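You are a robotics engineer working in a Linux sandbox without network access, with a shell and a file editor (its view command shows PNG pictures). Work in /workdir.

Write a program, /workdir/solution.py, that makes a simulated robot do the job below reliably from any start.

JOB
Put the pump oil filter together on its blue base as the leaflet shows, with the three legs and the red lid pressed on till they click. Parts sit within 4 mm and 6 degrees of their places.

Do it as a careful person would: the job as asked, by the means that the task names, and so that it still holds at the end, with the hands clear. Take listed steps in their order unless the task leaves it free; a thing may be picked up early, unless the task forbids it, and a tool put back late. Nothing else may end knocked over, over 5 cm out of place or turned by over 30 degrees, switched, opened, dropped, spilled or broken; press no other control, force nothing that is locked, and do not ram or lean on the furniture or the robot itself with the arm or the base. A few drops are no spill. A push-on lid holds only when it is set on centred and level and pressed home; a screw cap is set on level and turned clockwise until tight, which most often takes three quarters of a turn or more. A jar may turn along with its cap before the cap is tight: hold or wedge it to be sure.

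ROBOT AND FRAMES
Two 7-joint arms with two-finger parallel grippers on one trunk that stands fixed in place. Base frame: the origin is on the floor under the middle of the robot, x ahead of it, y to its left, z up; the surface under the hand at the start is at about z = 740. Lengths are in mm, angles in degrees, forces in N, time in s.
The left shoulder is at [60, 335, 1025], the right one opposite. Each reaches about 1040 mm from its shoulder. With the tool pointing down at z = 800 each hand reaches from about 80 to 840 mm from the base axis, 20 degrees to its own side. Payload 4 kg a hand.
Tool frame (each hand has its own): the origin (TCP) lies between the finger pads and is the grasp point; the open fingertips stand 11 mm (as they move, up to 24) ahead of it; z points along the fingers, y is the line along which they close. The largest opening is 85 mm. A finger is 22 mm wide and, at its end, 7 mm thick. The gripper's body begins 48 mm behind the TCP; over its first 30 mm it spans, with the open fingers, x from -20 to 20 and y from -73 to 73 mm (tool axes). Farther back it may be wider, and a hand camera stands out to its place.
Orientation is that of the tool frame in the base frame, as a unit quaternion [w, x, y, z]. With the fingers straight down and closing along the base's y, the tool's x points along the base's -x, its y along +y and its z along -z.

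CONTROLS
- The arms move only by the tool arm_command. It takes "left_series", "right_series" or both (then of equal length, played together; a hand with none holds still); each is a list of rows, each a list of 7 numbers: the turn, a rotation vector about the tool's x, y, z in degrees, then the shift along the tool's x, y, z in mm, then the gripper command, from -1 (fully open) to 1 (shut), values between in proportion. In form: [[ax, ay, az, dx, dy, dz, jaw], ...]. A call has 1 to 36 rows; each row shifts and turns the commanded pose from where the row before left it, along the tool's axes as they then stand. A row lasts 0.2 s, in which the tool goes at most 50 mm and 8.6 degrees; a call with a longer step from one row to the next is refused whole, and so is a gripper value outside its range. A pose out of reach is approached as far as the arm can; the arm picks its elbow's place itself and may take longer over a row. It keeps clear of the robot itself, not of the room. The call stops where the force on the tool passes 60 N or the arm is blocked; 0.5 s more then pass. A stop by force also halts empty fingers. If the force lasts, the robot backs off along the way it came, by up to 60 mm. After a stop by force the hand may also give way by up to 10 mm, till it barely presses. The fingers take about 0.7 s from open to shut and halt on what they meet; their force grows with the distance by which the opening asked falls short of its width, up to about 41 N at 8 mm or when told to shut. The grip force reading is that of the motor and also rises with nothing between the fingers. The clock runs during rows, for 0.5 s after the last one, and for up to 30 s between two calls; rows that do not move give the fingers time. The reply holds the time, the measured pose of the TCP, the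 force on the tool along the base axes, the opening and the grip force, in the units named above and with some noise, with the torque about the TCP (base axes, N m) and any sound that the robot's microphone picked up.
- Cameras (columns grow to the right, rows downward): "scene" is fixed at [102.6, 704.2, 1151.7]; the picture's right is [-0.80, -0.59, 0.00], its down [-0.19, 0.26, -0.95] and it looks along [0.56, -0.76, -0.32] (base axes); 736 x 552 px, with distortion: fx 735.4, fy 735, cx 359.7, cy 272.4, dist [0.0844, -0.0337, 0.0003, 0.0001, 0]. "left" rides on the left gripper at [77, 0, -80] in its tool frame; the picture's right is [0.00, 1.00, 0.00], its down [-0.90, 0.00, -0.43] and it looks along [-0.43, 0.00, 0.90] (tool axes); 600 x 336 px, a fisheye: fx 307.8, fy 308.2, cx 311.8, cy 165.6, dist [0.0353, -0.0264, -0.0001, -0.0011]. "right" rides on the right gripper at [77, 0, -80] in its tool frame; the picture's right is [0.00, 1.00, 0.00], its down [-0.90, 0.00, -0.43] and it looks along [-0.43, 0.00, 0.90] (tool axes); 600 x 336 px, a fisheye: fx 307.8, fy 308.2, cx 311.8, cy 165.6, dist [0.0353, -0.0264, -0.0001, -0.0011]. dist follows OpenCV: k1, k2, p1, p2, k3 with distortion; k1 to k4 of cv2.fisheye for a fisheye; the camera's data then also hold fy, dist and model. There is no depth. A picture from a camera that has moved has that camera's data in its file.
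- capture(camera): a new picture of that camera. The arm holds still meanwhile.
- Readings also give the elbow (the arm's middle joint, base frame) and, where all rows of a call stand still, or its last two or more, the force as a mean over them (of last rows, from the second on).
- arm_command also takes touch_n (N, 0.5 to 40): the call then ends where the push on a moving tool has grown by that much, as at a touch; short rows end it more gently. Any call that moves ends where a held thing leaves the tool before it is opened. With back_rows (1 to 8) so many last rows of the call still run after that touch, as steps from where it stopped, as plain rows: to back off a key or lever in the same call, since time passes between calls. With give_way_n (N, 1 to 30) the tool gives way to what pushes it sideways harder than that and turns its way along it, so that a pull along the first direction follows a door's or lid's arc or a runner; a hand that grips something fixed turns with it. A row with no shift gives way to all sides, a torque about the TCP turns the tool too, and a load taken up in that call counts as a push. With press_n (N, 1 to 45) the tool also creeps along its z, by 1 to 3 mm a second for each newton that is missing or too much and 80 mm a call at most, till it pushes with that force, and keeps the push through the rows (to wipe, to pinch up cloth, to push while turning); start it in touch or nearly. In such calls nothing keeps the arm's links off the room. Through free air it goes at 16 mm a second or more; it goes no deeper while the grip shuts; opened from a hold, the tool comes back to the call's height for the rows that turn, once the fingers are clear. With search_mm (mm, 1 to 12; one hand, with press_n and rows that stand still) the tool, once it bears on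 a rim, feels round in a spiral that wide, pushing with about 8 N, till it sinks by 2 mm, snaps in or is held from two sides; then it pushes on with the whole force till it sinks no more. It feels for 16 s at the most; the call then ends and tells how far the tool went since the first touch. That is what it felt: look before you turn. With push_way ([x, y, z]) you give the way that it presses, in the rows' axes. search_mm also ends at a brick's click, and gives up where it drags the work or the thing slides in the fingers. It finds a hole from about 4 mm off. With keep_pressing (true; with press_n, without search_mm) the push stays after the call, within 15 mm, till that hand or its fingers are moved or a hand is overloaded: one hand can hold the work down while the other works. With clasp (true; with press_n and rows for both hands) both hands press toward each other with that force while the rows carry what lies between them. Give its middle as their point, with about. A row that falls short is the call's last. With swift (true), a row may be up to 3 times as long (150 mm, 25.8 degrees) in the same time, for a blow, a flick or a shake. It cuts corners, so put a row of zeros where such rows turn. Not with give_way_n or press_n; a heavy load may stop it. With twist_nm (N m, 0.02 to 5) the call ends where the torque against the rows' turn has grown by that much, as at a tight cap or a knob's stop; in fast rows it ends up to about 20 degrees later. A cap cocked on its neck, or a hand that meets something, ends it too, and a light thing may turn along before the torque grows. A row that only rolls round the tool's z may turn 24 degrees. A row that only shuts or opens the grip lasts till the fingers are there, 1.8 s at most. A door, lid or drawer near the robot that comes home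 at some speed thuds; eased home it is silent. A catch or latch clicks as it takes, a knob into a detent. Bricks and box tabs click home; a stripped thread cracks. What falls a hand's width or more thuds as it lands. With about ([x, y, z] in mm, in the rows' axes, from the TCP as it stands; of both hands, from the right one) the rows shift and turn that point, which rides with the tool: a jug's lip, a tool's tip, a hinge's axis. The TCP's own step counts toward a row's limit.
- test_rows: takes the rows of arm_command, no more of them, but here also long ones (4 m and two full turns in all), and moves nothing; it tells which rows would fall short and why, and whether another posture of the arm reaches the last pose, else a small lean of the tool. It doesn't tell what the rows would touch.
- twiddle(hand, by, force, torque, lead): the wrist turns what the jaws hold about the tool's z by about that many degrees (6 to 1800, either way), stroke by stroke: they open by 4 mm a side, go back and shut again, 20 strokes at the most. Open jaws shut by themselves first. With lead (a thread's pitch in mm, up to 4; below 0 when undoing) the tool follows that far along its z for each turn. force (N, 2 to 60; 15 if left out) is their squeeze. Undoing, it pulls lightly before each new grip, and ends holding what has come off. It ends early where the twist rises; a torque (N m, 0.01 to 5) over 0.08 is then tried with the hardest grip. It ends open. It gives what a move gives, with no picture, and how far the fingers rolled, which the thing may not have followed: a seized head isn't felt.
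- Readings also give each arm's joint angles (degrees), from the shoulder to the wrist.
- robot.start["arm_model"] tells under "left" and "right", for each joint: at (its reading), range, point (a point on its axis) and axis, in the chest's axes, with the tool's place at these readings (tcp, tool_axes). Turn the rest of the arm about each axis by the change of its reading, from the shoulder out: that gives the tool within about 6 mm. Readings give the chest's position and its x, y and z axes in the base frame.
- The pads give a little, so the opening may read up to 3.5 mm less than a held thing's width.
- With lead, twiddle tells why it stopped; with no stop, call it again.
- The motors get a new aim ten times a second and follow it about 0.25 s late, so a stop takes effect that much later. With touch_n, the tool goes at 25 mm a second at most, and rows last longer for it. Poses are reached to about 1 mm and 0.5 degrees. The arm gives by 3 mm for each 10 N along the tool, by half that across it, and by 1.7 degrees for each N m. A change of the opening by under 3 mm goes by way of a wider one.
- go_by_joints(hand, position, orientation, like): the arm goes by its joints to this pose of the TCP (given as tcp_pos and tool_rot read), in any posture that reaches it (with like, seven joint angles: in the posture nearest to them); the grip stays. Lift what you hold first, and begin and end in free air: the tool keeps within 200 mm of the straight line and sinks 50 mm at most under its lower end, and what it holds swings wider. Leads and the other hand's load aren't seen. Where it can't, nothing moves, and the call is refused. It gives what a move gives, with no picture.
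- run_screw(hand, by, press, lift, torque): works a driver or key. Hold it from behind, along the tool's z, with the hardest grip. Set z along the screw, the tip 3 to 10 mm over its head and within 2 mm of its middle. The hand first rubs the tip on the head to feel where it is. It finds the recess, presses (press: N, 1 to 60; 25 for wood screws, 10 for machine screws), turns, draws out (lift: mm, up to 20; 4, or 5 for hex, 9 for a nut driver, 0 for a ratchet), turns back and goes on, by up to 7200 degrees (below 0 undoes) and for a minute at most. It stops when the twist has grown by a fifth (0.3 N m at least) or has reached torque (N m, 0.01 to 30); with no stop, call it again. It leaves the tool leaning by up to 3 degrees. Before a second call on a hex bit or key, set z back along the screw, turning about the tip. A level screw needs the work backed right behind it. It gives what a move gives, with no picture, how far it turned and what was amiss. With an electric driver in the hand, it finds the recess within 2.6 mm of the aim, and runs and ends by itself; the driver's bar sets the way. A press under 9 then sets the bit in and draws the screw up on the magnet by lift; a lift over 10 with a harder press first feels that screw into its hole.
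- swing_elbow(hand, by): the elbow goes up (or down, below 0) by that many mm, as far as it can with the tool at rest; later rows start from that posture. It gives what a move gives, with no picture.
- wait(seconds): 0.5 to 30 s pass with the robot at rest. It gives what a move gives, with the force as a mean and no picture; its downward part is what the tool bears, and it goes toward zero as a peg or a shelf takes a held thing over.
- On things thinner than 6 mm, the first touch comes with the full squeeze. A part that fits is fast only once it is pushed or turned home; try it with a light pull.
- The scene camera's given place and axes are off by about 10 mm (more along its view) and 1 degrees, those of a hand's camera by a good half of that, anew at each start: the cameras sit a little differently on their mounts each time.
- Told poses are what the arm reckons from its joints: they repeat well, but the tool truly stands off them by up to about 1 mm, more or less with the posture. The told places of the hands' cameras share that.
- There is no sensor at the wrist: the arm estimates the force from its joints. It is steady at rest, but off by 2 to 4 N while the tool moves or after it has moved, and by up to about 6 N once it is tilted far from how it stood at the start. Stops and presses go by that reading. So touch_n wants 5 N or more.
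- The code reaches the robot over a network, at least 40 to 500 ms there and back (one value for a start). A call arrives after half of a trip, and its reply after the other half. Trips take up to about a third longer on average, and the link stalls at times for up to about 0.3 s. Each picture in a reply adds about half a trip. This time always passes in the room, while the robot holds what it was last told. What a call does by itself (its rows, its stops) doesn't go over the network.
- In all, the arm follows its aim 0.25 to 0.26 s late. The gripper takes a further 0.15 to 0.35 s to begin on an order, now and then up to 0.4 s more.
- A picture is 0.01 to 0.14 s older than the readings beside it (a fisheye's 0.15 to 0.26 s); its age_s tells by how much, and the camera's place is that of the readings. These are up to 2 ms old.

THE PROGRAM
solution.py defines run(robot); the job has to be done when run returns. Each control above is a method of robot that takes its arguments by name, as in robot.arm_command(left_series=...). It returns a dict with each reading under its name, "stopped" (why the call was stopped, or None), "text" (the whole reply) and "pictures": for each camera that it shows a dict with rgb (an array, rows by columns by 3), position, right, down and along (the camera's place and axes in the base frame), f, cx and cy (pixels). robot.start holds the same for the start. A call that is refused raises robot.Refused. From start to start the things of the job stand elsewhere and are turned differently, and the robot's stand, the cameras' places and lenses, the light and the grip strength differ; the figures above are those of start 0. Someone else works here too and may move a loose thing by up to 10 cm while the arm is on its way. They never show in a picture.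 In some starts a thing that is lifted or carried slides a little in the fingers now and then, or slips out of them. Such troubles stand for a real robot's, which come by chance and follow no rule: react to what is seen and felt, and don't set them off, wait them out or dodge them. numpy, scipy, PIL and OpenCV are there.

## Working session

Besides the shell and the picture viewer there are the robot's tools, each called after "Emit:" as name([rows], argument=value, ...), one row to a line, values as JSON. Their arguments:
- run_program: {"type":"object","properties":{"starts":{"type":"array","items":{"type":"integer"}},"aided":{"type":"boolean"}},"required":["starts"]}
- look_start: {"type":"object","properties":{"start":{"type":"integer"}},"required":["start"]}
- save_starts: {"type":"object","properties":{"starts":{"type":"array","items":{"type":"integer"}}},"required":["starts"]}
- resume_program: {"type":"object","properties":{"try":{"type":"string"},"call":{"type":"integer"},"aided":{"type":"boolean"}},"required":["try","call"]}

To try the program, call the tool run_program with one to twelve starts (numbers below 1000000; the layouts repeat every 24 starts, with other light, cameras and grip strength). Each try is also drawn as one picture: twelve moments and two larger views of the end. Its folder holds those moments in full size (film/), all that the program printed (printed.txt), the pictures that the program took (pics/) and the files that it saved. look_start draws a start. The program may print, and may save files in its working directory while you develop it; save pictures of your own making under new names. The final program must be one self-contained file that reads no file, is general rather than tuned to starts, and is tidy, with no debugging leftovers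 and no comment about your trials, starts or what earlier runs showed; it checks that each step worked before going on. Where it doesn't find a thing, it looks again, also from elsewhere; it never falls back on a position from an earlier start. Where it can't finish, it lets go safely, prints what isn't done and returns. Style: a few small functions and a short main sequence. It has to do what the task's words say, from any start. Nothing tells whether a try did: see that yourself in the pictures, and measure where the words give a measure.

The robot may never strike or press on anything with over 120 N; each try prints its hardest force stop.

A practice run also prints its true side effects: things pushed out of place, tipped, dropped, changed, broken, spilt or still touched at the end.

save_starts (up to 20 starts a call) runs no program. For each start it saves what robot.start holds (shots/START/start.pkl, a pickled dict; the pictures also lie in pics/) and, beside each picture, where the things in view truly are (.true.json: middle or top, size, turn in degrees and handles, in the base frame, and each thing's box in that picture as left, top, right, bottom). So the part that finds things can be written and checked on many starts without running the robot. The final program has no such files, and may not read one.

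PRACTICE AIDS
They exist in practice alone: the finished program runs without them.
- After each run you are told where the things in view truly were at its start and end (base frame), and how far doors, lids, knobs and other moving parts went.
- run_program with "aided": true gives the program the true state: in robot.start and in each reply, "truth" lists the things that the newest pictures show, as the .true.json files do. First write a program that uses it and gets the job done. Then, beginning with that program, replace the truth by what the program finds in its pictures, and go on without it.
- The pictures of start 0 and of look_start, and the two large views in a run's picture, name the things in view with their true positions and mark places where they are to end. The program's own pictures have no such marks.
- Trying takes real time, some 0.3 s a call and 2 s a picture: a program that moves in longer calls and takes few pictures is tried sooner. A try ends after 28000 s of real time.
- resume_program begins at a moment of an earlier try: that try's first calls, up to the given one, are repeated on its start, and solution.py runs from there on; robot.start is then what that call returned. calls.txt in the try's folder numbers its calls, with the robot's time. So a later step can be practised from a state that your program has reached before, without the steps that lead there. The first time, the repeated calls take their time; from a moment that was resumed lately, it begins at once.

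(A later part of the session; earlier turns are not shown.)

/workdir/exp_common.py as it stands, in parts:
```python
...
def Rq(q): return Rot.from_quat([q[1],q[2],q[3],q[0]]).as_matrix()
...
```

View /workdir/tmp/a.png

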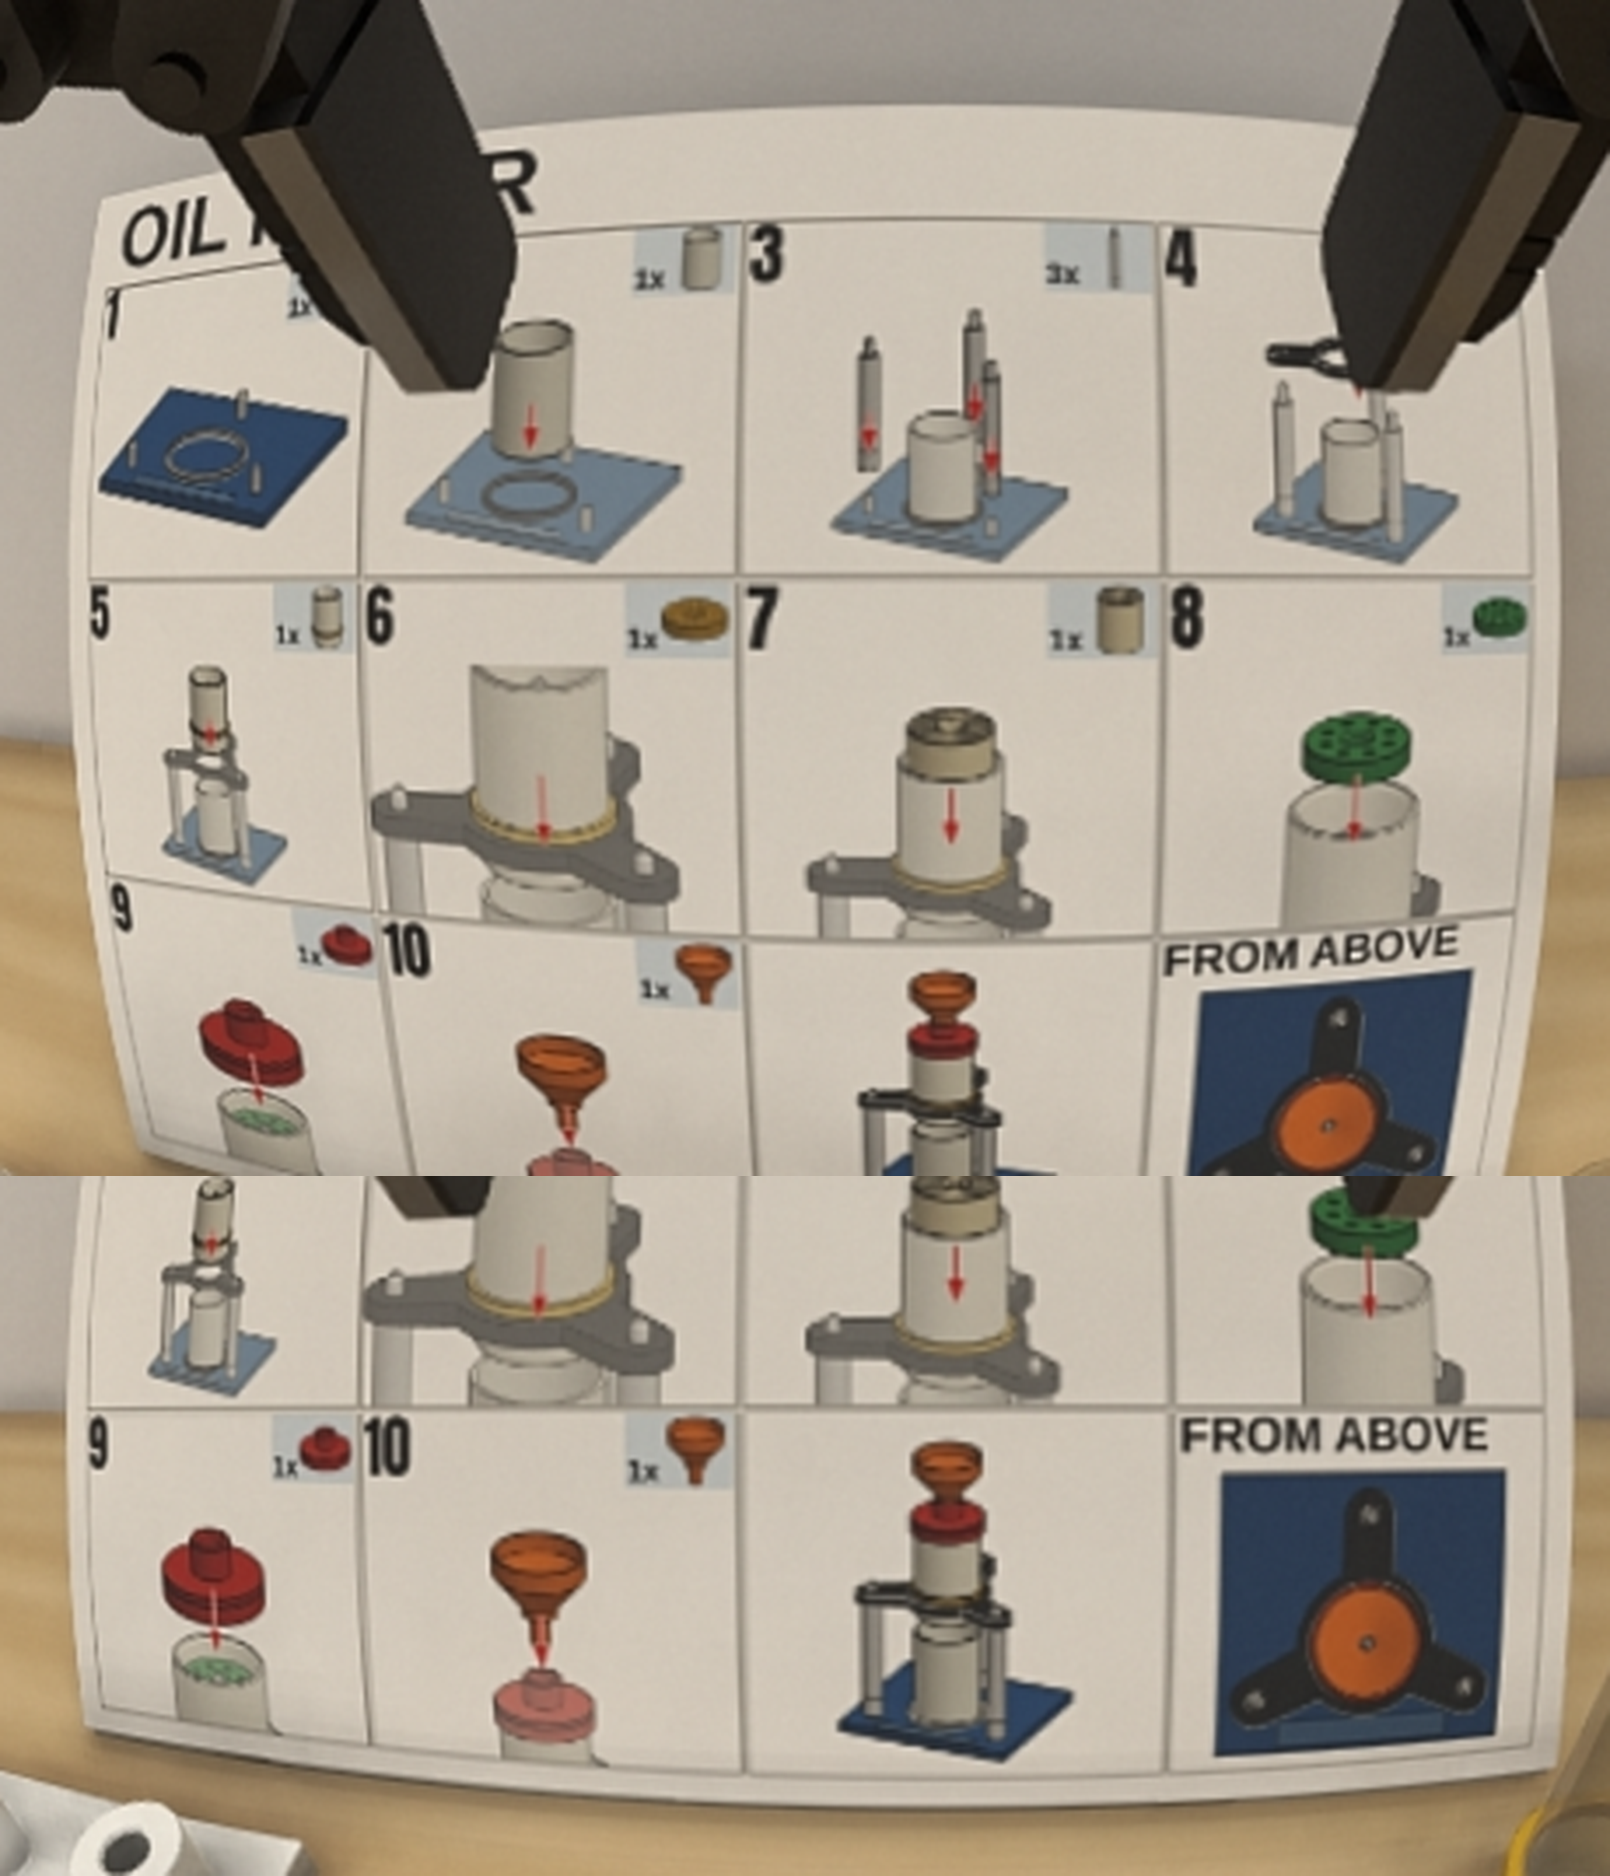

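Emit:
run_program(starts=[0], aided=true)

```text
start 0: the program ran to its end; ended at 101 s after 80 calls; force stops 0; side effects: none; picture: runs/004_start0/film.png
truly, at the start (base frame, mm): filter base middle [632.0, -47.0, 753.0], turned -158.0 degrees; catch beaker middle [589.0, 201.0, 779.0], turned -76.0 degrees; cup bracket middle [427.0, -50.0, 744.0], turned 146.0 degrees; filter cup middle [736.0, -202.0, 783.0], turned 88.0 degrees; brass strainer middle [458.0, 179.0, 745.0], turned -114.0 degrees; paper cartridge middle [654.0, -189.0, 766.0], turned 92.0 degrees; spreader disc middle [411.0, -192.0, 745.0], turned -12.0 degrees; oil funnel middle [489.0, -70.0, 768.0], turned -11.0 degrees; stand leg middle [731.0, 280.0, 813.0], turned 90.0 degrees; stand leg middle [731.0, 235.0, 813.0], turned 90.0 degrees; stand leg middle [731.0, 190.0, 813.0], turned 90.0 degrees; filter lid middle [534.0, -244.0, 754.0], turned -176.0 degrees; tall rotor middle [576.0, -450.0, 752.0], turned -90.0 degrees
truly, at the end (base frame, mm): filter base middle [632.0, -47.0, 753.0], turned -158.0 degrees; catch beaker middle [589.0, 201.0, 779.0], turned -76.0 degrees; cup bracket middle [427.0, -50.0, 744.0], turned 146.0 degrees; filter cup middle [736.0, -202.0, 783.0], turned 88.0 degrees; brass strainer middle [458.0, 179.0, 745.0], turned -114.0 degrees; paper cartridge middle [654.0, -189.0, 766.0], turned 92.0 degrees; spreader disc middle [411.0, -192.0, 745.0], turned -12.0 degrees; oil funnel middle [482.0, -61.0, 761.0], turned -13.0 degrees; stand leg middle [731.0, 280.0, 813.0], turned 90.0 degrees; stand leg middle [731.0, 235.0, 813.0], turned 90.0 degrees; stand leg middle [731.0, 190.0, 813.0], turned 90.0 degrees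; filter lid middle [534.0, -244.0, 754.0], turned -176.0 degrees; filter leaflet middle [887.0, -4.0, 873.0], turned -89.0 degrees; tall rotor middle [576.0, -450.0, 752.0], turned -90.0 degrees; short rotor middle [676.0, -450.0, 748.0], turned -90.0 degrees; tall stator middle [526.0, -550.0, 752.0], turned -90.0 degrees
 0.41 None 41.6 F [0.8, 0.1, 1.7] gap 85.3
right [508.1 -70.  822. ] err [0.4 0.2 0.7] 0.2 None 44.2 F [2.0, 0.2, -1.6] gap 85.3
right [523.9 -70.  825. ] err [ 0.2  0.4 -0.5] 0.24 None 46.2 F [2.0, -0.9, 0.4] gap 85.3
right [485.5 -76.1 836.5] err [-0.2  0.6  0.5] 0.12 None 49.5 F [1.3, -1.3, -1.2] gap 85.3
right [459.3 -75.2 837.7] err [ 0.9 -0.2  0.3] 0.33 None 52.3 F [0.7, -0.9, -1.6] gap 85.3
right [460.2 -75.4 960. ] err [-1.2  0.3 -0.4] 0.13 None 53.6 F [-0.3, 0.2, 0.2] gap 85.3
right [426.8 -50.  831.6] err [ 0.7  0.1 -0. ] 0.26 None 55.7 F [0.7, -0.1, 0.3] gap 85.3
right [461.6 -50.  833.9] err [-0.3 -0.7  0.1] 0.48 None 57.8 F [0.7, -0.6, 0.0] gap 85.3
right [435.5 -35.3 795.5] err [-0.3  0.2 -0.3] 0.38 None 60.8 F [2.8, -0.3, -0.8] gap 85.3
right [435.2 -35.1 960. ] err [ 0.3 -0.7  0.7] 0.11 None 62.4 F [0.3, 1.0, -2.2] gap 85.3
right [627.5 -47.  841.6] err [ 0.7  0.4 -0.9] 0.28 None 65.2 F [1.3, -1.0, -0.2] gap 85.3
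right [666.6 -47.  834.9] err [-17.    0.4   2.7] 10.75 None 66.9 F [1.8, -0.6, 1.3] gap 85.3
right [638.3 -36.  805.5] err [ 1.3 -3.4  3.9] 8.56 None 69.5 F [0.2, 0.3, 1.3] gap 85.3
right [630.8 -54.  806.5] err [ 8.9 13.   2.4] 34.64 None 70.3 F [1.1, -0.1, 0.7] gap 85.3
right [639.7 -41.  960. ] err [-1.000e-01 -1.800e+00 -1.323e+02] 0.11 None 71.2 F [1.5, -0.2, -0.1] gap 85.3
right [481.4 179.  782.9] err [ 0.4  0.8 -0.5] 0.38 None 73.8 F [1.7, 0.5, -0.3] gap 85.3
right [493. 179. 785.] err [-3.3  0.2 -0.6] 6.47 None 75.5 F [0.3, 0.7, 0.1] gap 85.3
right [458.  179.  799.5] err [-0.7 -0.4 -0.2] 0.28 None 78.8 F [1.0, 0.1, -1.2] gap 85.3
right [457.3 178.6 960. ] err [-0.1 -0.8 -0.7] 0.28 None 81.0 F [0.6, 0.3, -0.7] gap 85.3
right [601.7 201.  860.5] err [-25.6  -5.1  16.6] 10.96 None 83.3 F [1.8, -0.4, -1.5] gap 85.3
right [623.9 201.  859.9] err [-48.   -4.9  18.2] 30.19 None 85.1 F [2.5, -0.3, -1.5] gap 85.3
right [584.7 193.5 869.5] err [ 0.2 -0.5 -0.7] 0.47 None 87.9 F [0.0, 0.6, 0.1] gap 85.3
right [584.9 193.  960. ] err [-0.6  0.  -5.6] 0.0 None 89.1 F [1.3, -0.6, 1.0] gap 85.3
right [ 450 -250 1050] err [-1.4 -0.7  1.8] 0.38 None 91.9 F [2.3, -1.2, 1.1] gap 85.3
left [ 680  240 1000] err [-0.6  2.2  1.8] 0.16 None 94.8 F [-0.6, -0.1, -0.7] gap 85.3
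left [743.7 235.  915.5] err [-0.7 -2.4 -2.1] 0.43 None 97.4 F [-0.5, 0.2, -0.6] gap 85.3
left [765.9 235.  914.9] err [-20.2  -1.8  -0.7] 22.83 None 98.5 F [-1.6, -0.5, -1.0] gap 85.3
left [695.4 235.  934.6] err [-0.1 -0.4  0.3] 0.38 None 101.0 F [0.2, 0.5, -0.3] gap 85.3
```

```bash
cd /workdir; head -c 2500 runs/004_start0/printed.txt; ls runs/004_start0; cat > sheet.py <<'EOF'
import pickle,sys,numpy as np,cv2
def sheet(imgs,path,cols=3,scale=1,labels=None,rot=False):
    out=[]
    for i,im in enumerate(imgs):
        im=np.ascontiguousarray(im[::-1,::-1] if rot else im)
        if scale!=1: im=cv2.resize(im,None,fx=scale,fy=scale,interpolation=cv2.INTER_CUBIC)
        im=im.copy()
        if im.ndim==2: im=cv2.cvtColor(im,cv2.COLOR_GRAY2RGB)
        cv2.putText(im,str(labels[i] if labels is not None else i),(4,16),0,0.55,(255,255,0),1,cv2.LINE_AA)
        out.append(im)
    h=max(i.shape[0] for i in out); w=max(i.shape[1] for i in out)
    rows=(len(out)+cols-1)//cols
    W=np.zeros((rows*h,cols*w,3),np.uint8)
    for i,im in enumerate(out): W[(i//cols)*h:(i//cols)*h+im.shape[0],(i%cols)*w:(i%cols)*w+im.shape[1]]=im
    cv2.imwrite(path,W[:,:,::-1])
EOF
python3 -c "
from sheet import *
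S=pickle.load(open('runs/004_start0/shots.pkl','rb'))
print(len(S))
sheet([s['pic']['rgb'] for s in S[:18]],'tmp/a.png',labels=[f\"{i} {s['tag']}\" for i,s in enumerate(S)])
sheet([s['pic']['rgb'] for s in S[18:]],'tmp/b.png',labels=[f\"{i+18} {s['tag']}\" for i,s in enumerate(S[18:])])
"
```

```text
[{'name': 'filter base', 'centre': [632.0, -47.0, 753.0], 'size': [150.0, 135.0, 27.0], 'yaw': -158.0, 'tilt': 0, 'foot_top_z': [740.0, 767.0]}, {'name': 'catch beaker', 'centre': [589.0, 201.0, 779.0], 'size': [55.0, 55.0, 78.0], 'yaw': -76.0, 'tilt': 0, 'foot_top_z': [740.0, 818.0]}]
left [ 450  480 1050] err [ 0.9 -0.6 -0.2] 0.11 None 3.0 F [-0.3, 0.7, -0.9] gap 85.3
right [ 434.4 -192.   782.9] err [-0.8 -0.4  0.6] 0.0 None 5.5 F [0.8, 0.1, 0.3] gap 85.3
right [ 422.7 -171.7  782.9] err [ 0.6  0.1 -0.4] 0.16 None 8.4 F [0.5, -1.0, -0.2] gap 85.3
right [ 446. -192.  785.] err [-0.1 -0.3 -0.8] 0.45 None 11.5 F [1.2, -0.6, 0.2] gap 85.3
right [ 445.9 -192.3  960. ] err [ 0.9 -0.3  0.7] 0.16 None 13.1 F [0.7, -0.7, 0.2] gap 85.3
right [ 553.1 -244.   802. ] err [-1.1 -0.2 -0.8] 0.34 None 15.2 F [1.1, 0.2, 1.2] gap 85.3
right [ 540.5 -226.1  802. ] err [ 0.1 -2.2 -1. ] 4.41 None 18.4 F [1.2, -0.1, 0.3] gap 85.3
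right [ 568.9 -244.   805. ] err [ 0.5 -0.3 -0.3] 0.26 None 21.4 F [2.7, 0.1, 2.0] gap 85.3
right [ 522.7 -248.1  815.7] err [-0.5  0.4  0.1] 0.23 None 24.1 F [-0.2, 0.7, -0.7] gap 85.3
right [ 522.2 -247.7  960. ] err [-0.3  0.2 -0.2] 0.0 None 25.5 F [0.9, 0.0, 0.5] gap 85.3
right [ 675.2 -189.   822.4] err [ 0.8 -0.4 -0.2] 0.16 None 27.8 F [0.9, -0.7, -0.1] gap 85.3
right [ 688.9 -189.   830. ] err [-6.  -0.7 -2. ] 7.75 None 29.6 F [-0.4, 0.4, 1.4] gap 85.3
right [ 632.4 -189.   864.7] err [-0.2 -0.1 -0.5] 0.17 None 32.5 F [0.0, -0.1, -0.1] gap 85.3
right [ 632.2 -189.1  960. ] err [ 0.3 -0.1 -0.5] 0.13 None 33.8 F [0.9, 0.4, -1.2] gap 85.3
right [ 748.7 -202.   855.5] err [0.1 0.  0.4] 0.32 None 36.0 F [0.3, 0.8, -0.5] gap 85.3
right [ 770.9 -202.   854.9] err [-20.3  -0.5   0.1] 21.45 None 37.5 F [1.0, -0.3, 0.4] gap 85.3
right [ 726.3 -213.6  872.1] err [ 6.8  3.1 -4.9] 16.26 None 39.9 F [1.1, 0.3, 0.8] gap 85.3
right [ 724.6 -233.2  865.8] err [ 8.6 21.9  0.9] 40.23 None 40.8 F [1.4, 0.5, 1.0] gap 85.3
right [ 733.2 -211.3  960. ] err [ -0.9  -0.4 -83.1] 0.41 None 41.6 F [0.8, 0.1, 1.7] gap 85.3
right [508.1 -70.  822. ] err [0.4 0.2 0.7] 0.2 None 44.2 F [2.0, 0.2, -1.6] gap 85.3
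right [523.9 -70.  825. ] err [ 0.2  0.4 -0.5] 0.24 None 46.2 F [2.0, -0.9, 0.4] gap 85.3
right [485.5 -76.1 836.5] err [-0.2  0.6  0.5] 0.12 None 49.5 F [1.3, -1.3, -1.2] gap 85.3
right [459.3 -75.2 837.7] err [ 0.9 -0.2  0.3] 0.33 None 52.3 F [0.7, -0.9, -1.6] gap 85.3
right [460.2 -75.4 960. ] err [-1.2  0.3 -0.4] 0.13 None 53.6 F [-0.3, 0.2, 0.2] gap 85.3
right [42calls.txt
film
film.png
pics
printed.txt
shots.pkl
solution.py
34
```

View /workdir/tmp/a.png

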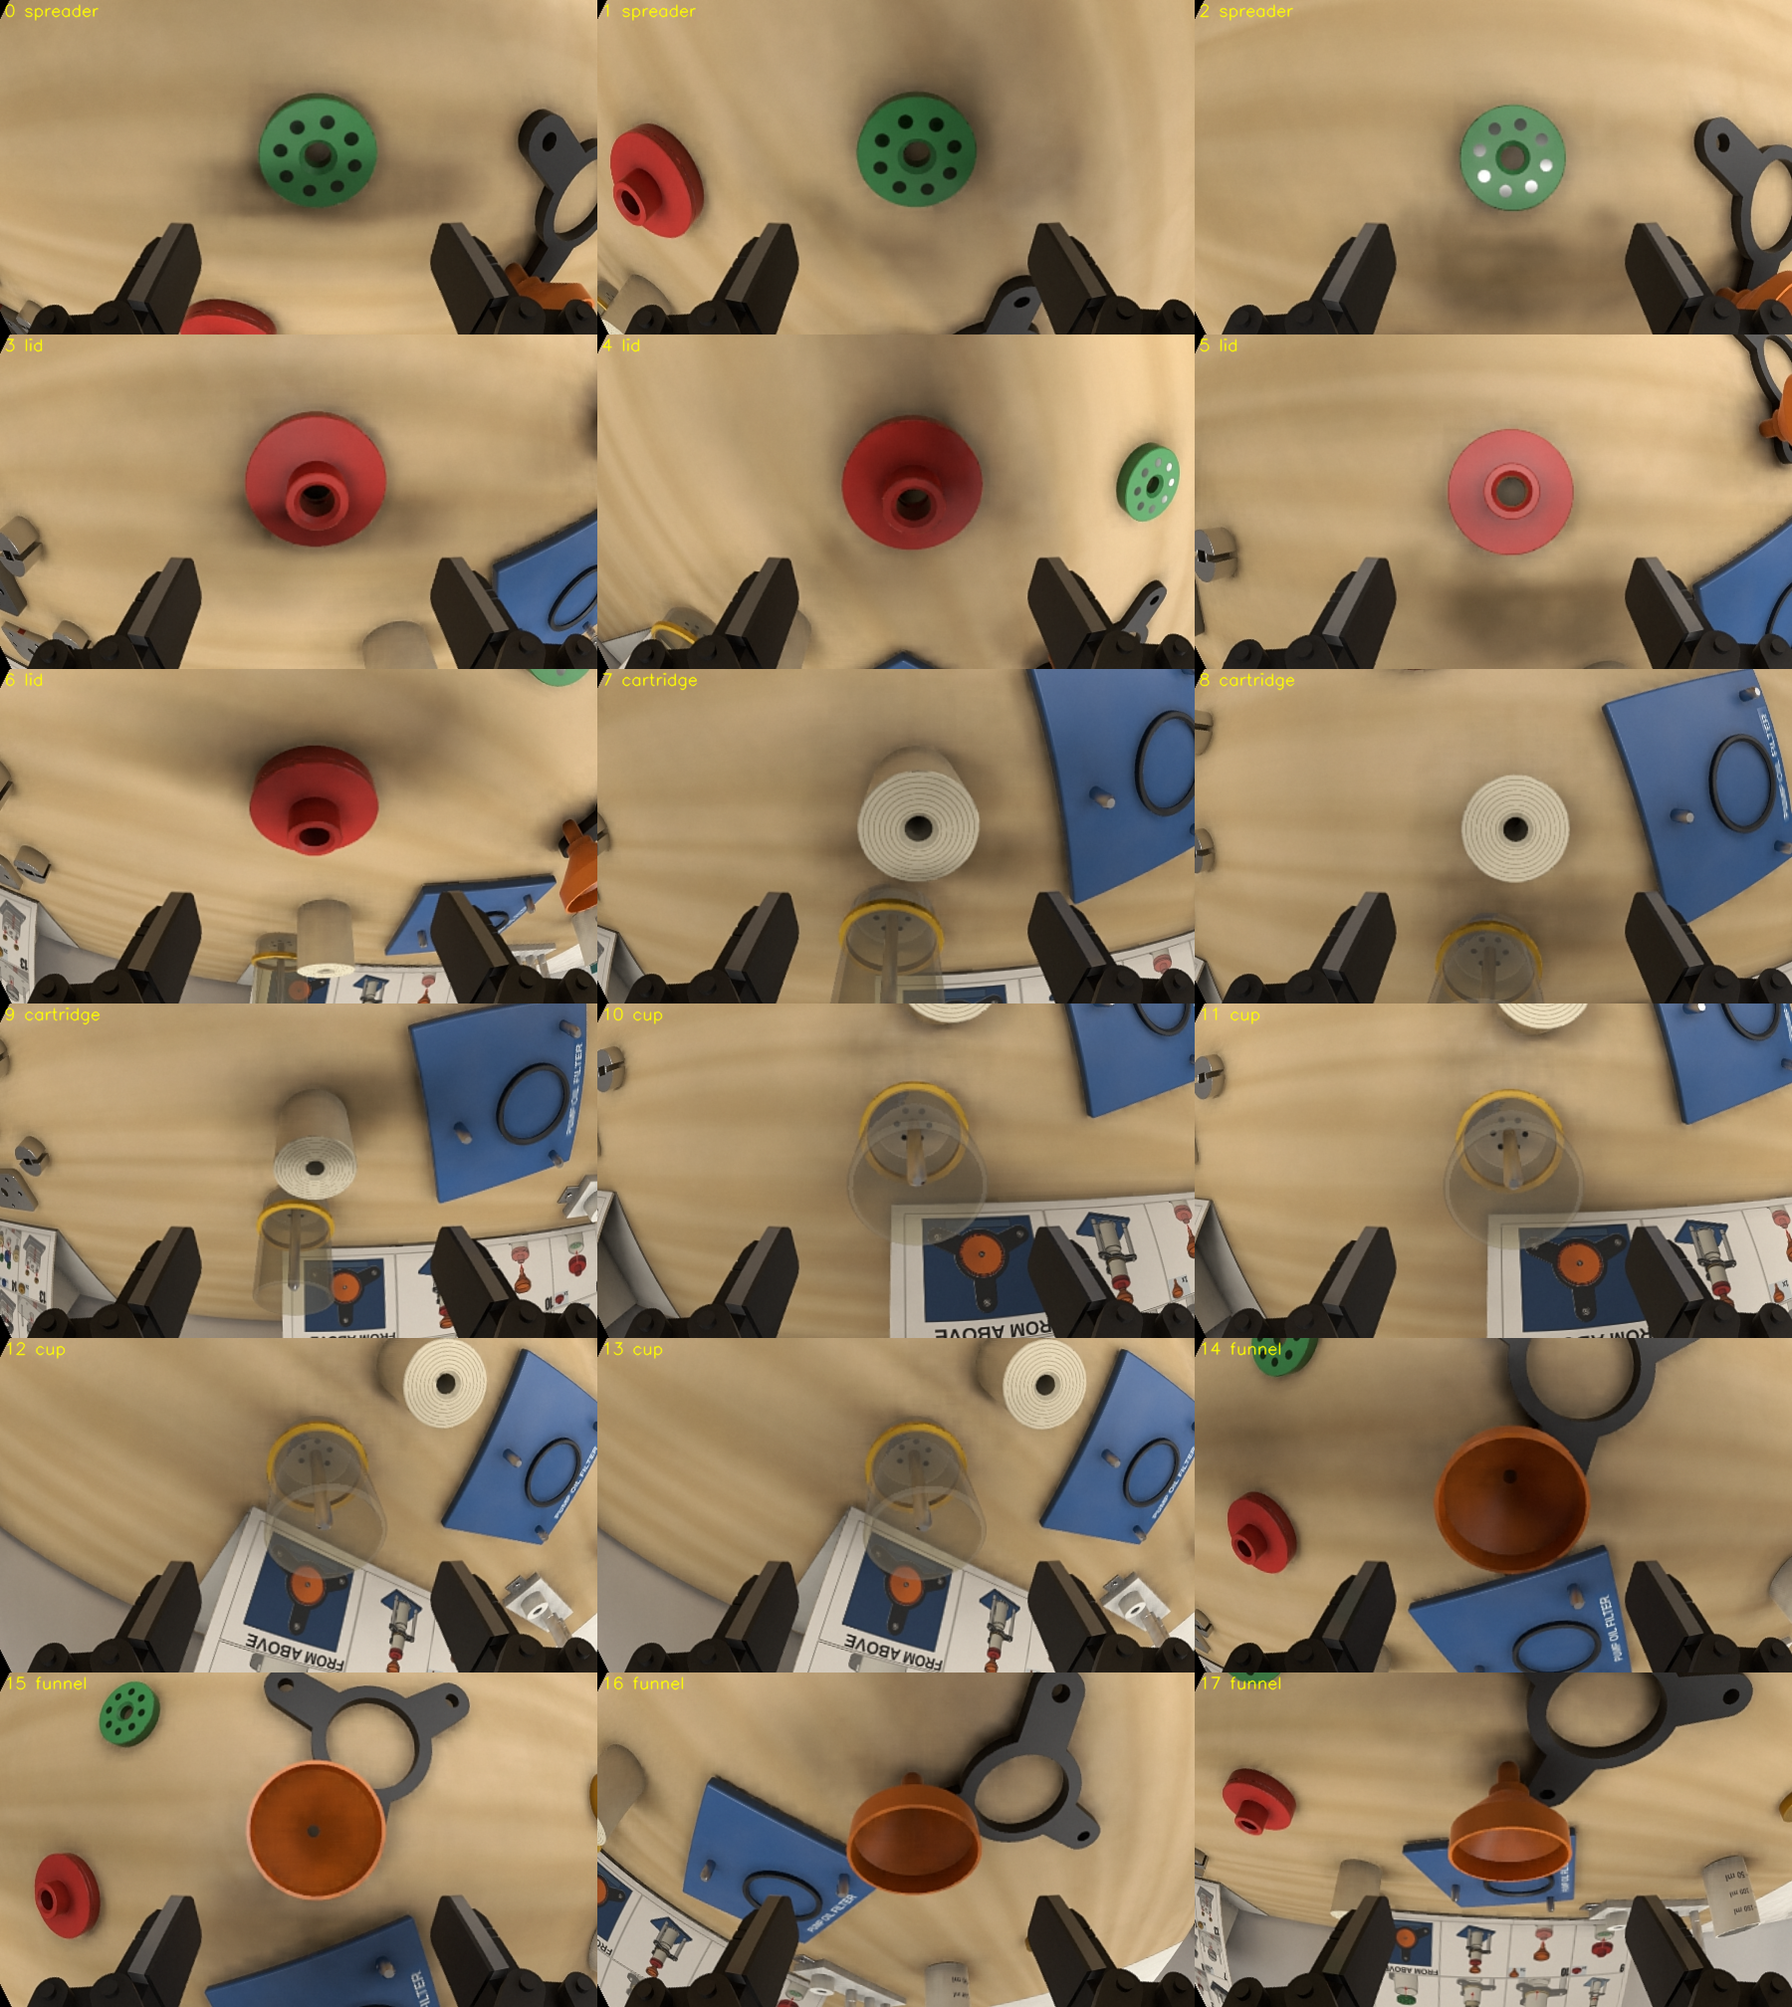

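View /workdir/tmp/b.png

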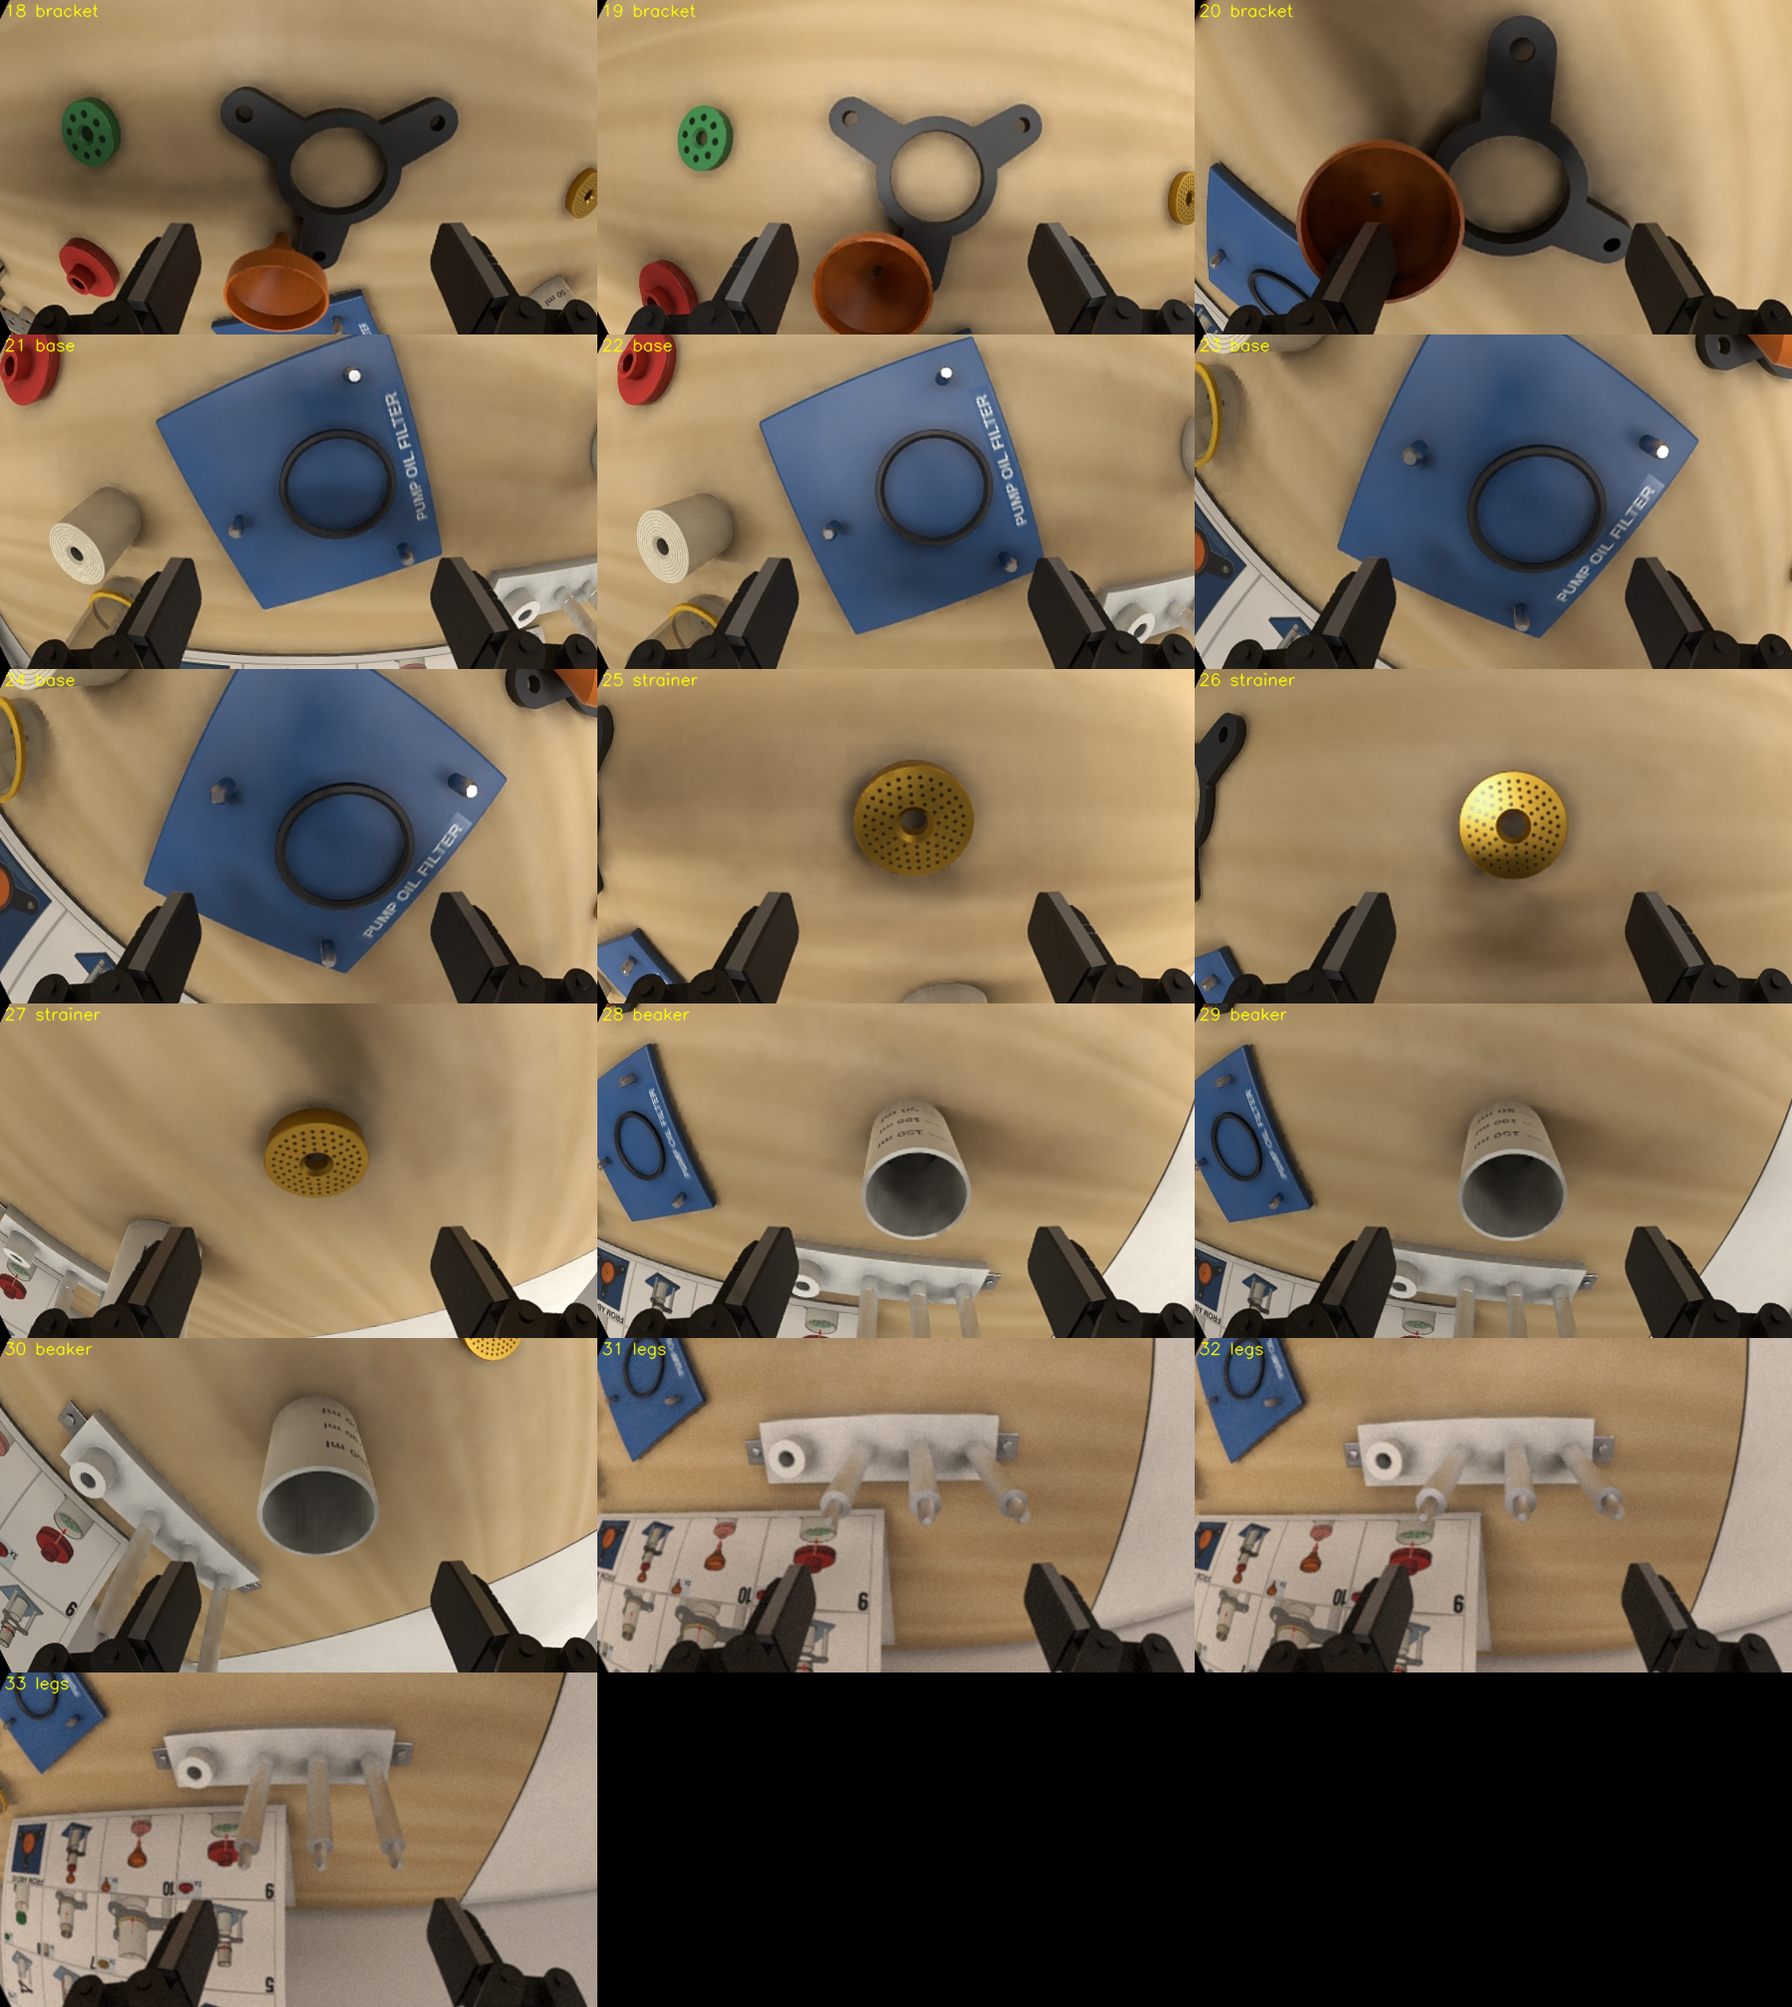

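```bash
cd /workdir; python3 -c "
import pickle,numpy as np
from exp_common import *
np.set_printoptions(precision=2,suppress=True,linewidth=200)
S=pickle.load(open('runs/004_start0/shots.pkl','rb'))
for i,s in enumerate(S):
    h=s['hand'];L=s['last'];p=s['pic']
    R=Rq(L[h+'_tool_rot']);t=np.array(L[h+'_tcp_pos'])
    C=np.array([p['right'],p['down'],p['along']]).T
    print(i,s['tag'],R.T@(p['position']-t),Rot.from_matrix(R.T@C).as_euler('xyz',degrees=True),L[h+'_joint angles'],p['age_s'])
for k in range(0,24,3):
  s=pickle.load(open(f'shots/{k}/start.pkl','rb'))
  for h in ('left','right'):
    p=s['pictures'][h];R=Rq(s[h+'_tool_rot']);t=np.array(s[h+'_tcp_pos']);C=np.array([p['right'],p['down'],p['along']]).T
    print(k,h,t,R.T@(p['position']-t),Rot.from_matrix(R.T@C).as_euler('xyz',degrees=True),p['rgb'].shape,p['f'],p['fy'],p['cx'],p['cy'],p['dist'],s[h+'_joint angles'],s['chest position'])
"; python3 -c "
from sheet import *
ims=[];lab=[]
for k in range(12):
  s=pickle.load(open(f'shots/{k}/start.pkl','rb'))
  for h in ('left','right'):
    ims.append(s['pictures'][h]['rgb']);lab.append(f'{k} {h}')
sheet(ims,'tmp/a.png',cols=4,labels=lab)
"
```

```text
0 spreader [ 77.8   0.1 -80. ] [-25.41  -0.    90.09] [-10.5, 45.7, -45.8, 114.0, 49.6, 42.3, 113.8] 0.222
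1 spreader [ 77.65   0.94 -80.31] [-25.35  -0.06  90.09] [-13.6, 52.4, -58.3, 114.4, 60.4, 50.8, 161.0] 0.202
2 spreader [ 78.09  -0.07 -79.76] [-25.47   0.04  90.03] [-10.3, 60.5, -47.6, 86.5, 30.7, 73.2, 136.5] 0.216
3 lid [ 77.82   0.06 -79.89] [-25.46  -0.12  90.13] [-17.1, 52.2, -46.7, 92.7, 44.2, 55.3, 134.8] 0.206
4 lid [ 77.17   1.07 -80.42] [-25.4   -0.02  90.12] [-23.8, 91.2, -105.2, 94.1, 90.0, 105.4, 175.4] 0.217
5 lid [ 77.67   0.14 -79.67] [-25.4   -0.04  90.19] [-14.5, 80.9, -79.3, 55.1, 60.5, 106.0, 138.8] 0.221
6 lid [ 77.67   0.22 -80.59] [-25.37   0.01  90.11] [-40.6, 71.7, -85.9, 124.2, 100.9, 65.8, 110.7] 0.225
7 cartridge [ 78.1   -0.02 -80.  ] [-25.47  -0.05  90.13] [-10.6, 75.5, -78.3, 57.9, 71.7, 88.1, 134.4] 0.222
8 cartridge [ 78.12  -0.02 -79.62] [-25.5   -0.05  90.09] [10.1, 82.8, -73.6, 3.8, 68.7, 112.8, 165.1] 0.214
9 cartridge [ 77.62   0.21 -80.22] [-25.36  -0.09  90.14] [-19.8, 65.2, -78.8, 87.3, 78.1, 74.4, 114.2] 0.224
10 cup [ 77.78  -0.22 -80.01] [-25.47   0.    90.11] [0.1, 76.3, -74.0, 26.7, 69.9, 95.1, 154.3] 0.205
11 cup [ 78.21   0.01 -80.01] [-25.53  -0.09  90.07] [8.6, 79.3, -72.3, 5.1, 70.5, 102.4, 165.9] 0.203
12 cup [ 77.31   0.53 -80.03] [-25.42  -0.01  90.2 ] [-13.0, 82.0, -101.7, 51.0, 89.7, 94.9, 175.8] 0.208
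13 cup [ 77.81   0.64 -80.34] [-25.5   -0.08  90.15] [-13.1, 83.7, -106.0, 51.9, 93.7, 96.7, 175.4] 0.214
14 funnel [ 77.86   0.38 -80.15] [-25.44  -0.02  90.06] [-5.5, 75.1, -86.8, 87.2, 74.8, 87.7, 98.9] 0.204
15 funnel [ 77.87   0.11 -80.22] [-25.35   0.02  90.2 ] [1.8, 82.0, -86.2, 53.5, 60.2, 105.5, 121.7] 0.219
16 funnel [ 77.47   0.99 -80.06] [-25.41  -0.09  90.18] [-19.6, 79.5, -96.8, 110.6, 88.6, 75.8, 146.9] 0.199
17 funnel [ 77.47   0.45 -80.93] [-25.42  -0.18  90.08] [-2.8, 74.7, -89.0, 128.5, 110.0, 95.1, 63.7] 0.217
18 bracket [ 78.16   0.11 -80.04] [-25.51  -0.09  90.17] [-2.3, 79.7, -97.0, 99.0, 78.6, 95.2, 82.3] 0.224
19 bracket [ 77.95   0.04 -79.79] [-25.43  -0.01  90.09] [0.1, 82.5, -91.3, 67.7, 59.8, 102.8, 107.9] 0.206
20 bracket [ 77.54   0.77 -79.91] [-25.44   0.07  90.16] [-0.4, 83.0, -93.9, 97.6, 82.7, 93.1, 142.5] 0.22
21 base [ 77.96   0.07 -80.04] [-25.51  -0.03  90.12] [3.4, 76.9, -85.0, 55.7, 76.3, 93.2, 121.2] 0.199
22 base [ 77.84   0.09 -79.8 ] [-25.48   0.02  90.14] [19.5, 81.5, -82.1, 9.8, 73.2, 109.2, 149.1] 0.211
23 base [ 77.14   1.13 -80.1 ] [-25.35  -0.01  90.14] [7.3, 87.1, -102.1, 49.1, 94.6, 102.8, 175.3] 0.199
24 base [ 77.78   0.9  -79.67] [-25.45   0.05  90.08] [6.4, 87.8, -103.5, 50.8, 95.6, 102.7, 175.2] 0.224
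25 strainer [ 77.76   0.09 -80.34] [-25.4   -0.05  90.08] [30.7, 88.7, -99.7, 49.4, 95.2, 98.1, 99.8] 0.215
26 strainer [ 78.18  -0.13 -80.  ] [-25.53   0.02  90.12] [44.1, 87.0, -101.7, 2.4, 87.7, 105.9, 131.1] 0.197
27 strainer [ 77.29   0.67 -80.27] [-25.45  -0.03  90.11] [17.4, 89.5, -99.1, 83.7, 103.3, 84.0, 139.4] 0.217
28 beaker [ 78.06   0.43 -80.02] [-25.46   0.03  90.17] [46.2, 78.4, -95.3, 1.5, 95.9, 98.1, 142.7] 0.223
29 beaker [ 77.55   0.35 -79.99] [-25.37  -0.15  90.1 ] [46.1, 78.3, -95.3, 1.7, 95.8, 98.2, 142.6] 0.211
30 beaker [ 77.27   0.96 -80.39] [-25.35  -0.06  90.11] [25.2, 81.3, -98.7, 44.0, 92.5, 87.4, 169.9] 0.216
31 legs [ 76.82   0.4  -79.59] [-25.51  -0.12  90.2 ] [0.4, 68.3, -50.7, 23.3, 46.3, 96.3, 162.1] 0.189
32 legs [ 76.08  -0.06 -79.57] [-25.38  -0.01  90.04] [4.9, 72.4, -49.4, 9.5, 47.0, 103.5, 168.0] 0.174
33 legs [ 76.56   0.26 -79.56] [-25.42  -0.    90.14] [-16.8, 48.7, -54.8, 76.4, 53.7, 59.8, 135.6] 0.169
0 left [ 440.2  133.  1070.2] [ 76.7    0.05 -79.4 ] [-25.45  -0.09  90.17] (336, 600, 3) 307.8 308.2 311.8 165.6 [ 0.04 -0.03 -0.   -0.  ] [-2.0, 21.4, -43.0, 81.7, 14.5, 82.6, 139.1] [0.1, -0.1, 1025.0]
0 right [ 409.  -208.4 1084.6] [ 77.7    0.42 -80.2 ] [-25.43  -0.1   90.16] (336, 600, 3) 307.8 308.2 311.8 165.6 [ 0.04 -0.03 -0.   -0.  ] [-33.3, 20.9, -73.0, 89.1, 19.9, 84.8, 139.5] [0.1, -0.1, 1025.0]
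3 left [ 450.3  597.2 1028.2] [ 76.54   0.35 -79.45] [-25.49   0.13  90.01] (336, 600, 3) 307.8 308.2 311.8 165.6 [ 0.04 -0.03 -0.   -0.  ] [-22.8, 23.6, 18.0, 80.6, -7.3, 76.8, -139.1] [0.0, -0.1, 1024.7]
3 right [ 476.  -264.2 1079.2] [ 77.92   0.   -80.27] [-25.42   0.05  90.  ] (336, 600, 3) 307.8 308.2 311.8 165.6 [ 0.04 -0.03 -0.   -0.  ] [-34.8, 30.9, -74.1, 81.4, 29.8, 89.2, 142.8] [0.0, -0.1, 1024.7]
6 left [ 445.2  113.7 1055.5] [ 76.3    0.09 -79.7 ] [-25.42   0.08  89.96] (336, 600, 3) 307.8 308.2 311.8 165.6 [ 0.04 -0.03 -0.   -0.  ] [1.6, 23.5, -41.8, 81.3, 15.6, 81.0, 136.5] [-0.1, -0.1, 1024.9]
6 right [ 474.9 -263.6 1024.4] [ 78.06   0.34 -80.04] [-25.48   0.04  89.87] (336, 600, 3) 307.8 308.2 311.8 165.6 [ 0.04 -0.03 -0.   -0.  ] [-36.4, 37.9, -79.9, 89.2, 37.4, 84.5, 134.9] [-0.1, -0.1, 1024.9]
9 left [ 444.1  608.  1055.1] [ 77.3    0.25 -79.6 ] [-25.56  -0.05  89.86] (336, 600, 3) 307.8 308.2 311.8 165.6 [ 0.04 -0.03 -0.   -0.  ] [-19.6, 23.6, 25.7, 76.7, -10.1, 82.0, -135.0] [-0.1, -0.0, 1025.0]
9 right [ 522.7 -321.2 1008.8] [ 76.5  -0.8 -79.8] [-25.48  -0.03  89.9 ] (336, 600, 3) 307.8 308.2 311.8 165.6 [ 0.04 -0.03 -0.   -0.  ] [-34.8, 35.8, -62.5, 83.3, 31.8, 80.0, 151.4] [-0.1, -0.0, 1025.0]
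12 left [ 305.2  574.3 1087.8] [ 76.8  -0.5 -79.4] [-25.52  -0.01  89.88] (336, 600, 3) 307.8 308.2 311.8 165.6 [ 0.04 -0.03 -0.   -0.  ] [-39.7, 4.7, 5.9, 93.9, -0.5, 81.4, -134.3] [0.1, 0.1, 1024.6]
12 right [ 489.8 -236.4 1013.3] [ 76.64   1.26 -79.95] [-25.56  -0.06  89.93] (336, 600, 3) 307.8 308.2 311.8 165.6 [ 0.04 -0.03 -0.   -0.  ] [-28.2, 34.8, -68.2, 87.3, 32.6, 79.9, 137.8] [0.1, 0.1, 1024.6]
15 left [526.7 132.6 992. ] [ 77.08  -0.16 -79.61] [-25.55   0.03  89.95] (336, 600, 3) 307.8 308.2 311.8 165.6 [ 0.04 -0.03 -0.   -0.  ] [2.6, 33.6, -35.4, 76.7, 19.4, 75.4, 141.8] [0.1, -0.1, 1024.7]
15 right [ 501.6 -207.2 1004.9] [ 76.  -1. -80.] [-25.51   0.05  89.97] (336, 600, 3) 307.8 308.2 311.8 165.6 [ 0.04 -0.03 -0.   -0.  ] [-18.5, 32.8, -56.3, 84.7, 27.5, 77.2, 140.3] [0.1, -0.1, 1024.7]
18 left [ 436.5  141.1 1052.5] [ 76.9   0.4 -79.7] [-25.38  -0.04  89.93] (336, 600, 3) 307.8 308.2 311.8 165.6 [ 0.04 -0.03 -0.   -0.  ] [8.7, 17.7, -24.5, 86.0, 7.4, 78.1, 146.6] [0.1, 0.1, 1024.8]
18 right [ 506.5 -196.6 1001.3] [ 77.6  -1.  -80.2] [-25.44  -0.    90.01] (336, 600, 3) 307.8 308.2 311.8 165.6 [ 0.04 -0.03 -0.   -0.  ] [-13.9, 31.9, -50.2, 83.8, 24.7, 75.9, 141.9] [0.1, 0.1, 1024.8]
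21 left [ 511.2  184.4 1026.6] [ 76.4  -0.1 -79.5] [-25.48  -0.08  89.97] (336, 600, 3) 307.8 308.2 311.8 165.6 [ 0.04 -0.03 -0.   -0.  ] [-7.3, 29.2, -41.4, 78.9, 19.1, 78.9, 145.9] [0.1, -0.1, 1024.8]
21 right [ 464.8 -282.  1084.3] [ 78.04   0.12 -80.36] [-25.47  -0.09  90.04] (336, 600, 3) 307.8 308.2 311.8 165.6 [ 0.04 -0.03 -0.   -0.  ] [-39.2, 28.7, -74.4, 82.8, 27.5, 88.8, 146.3] [0.1, -0.1, 1024.8]
```

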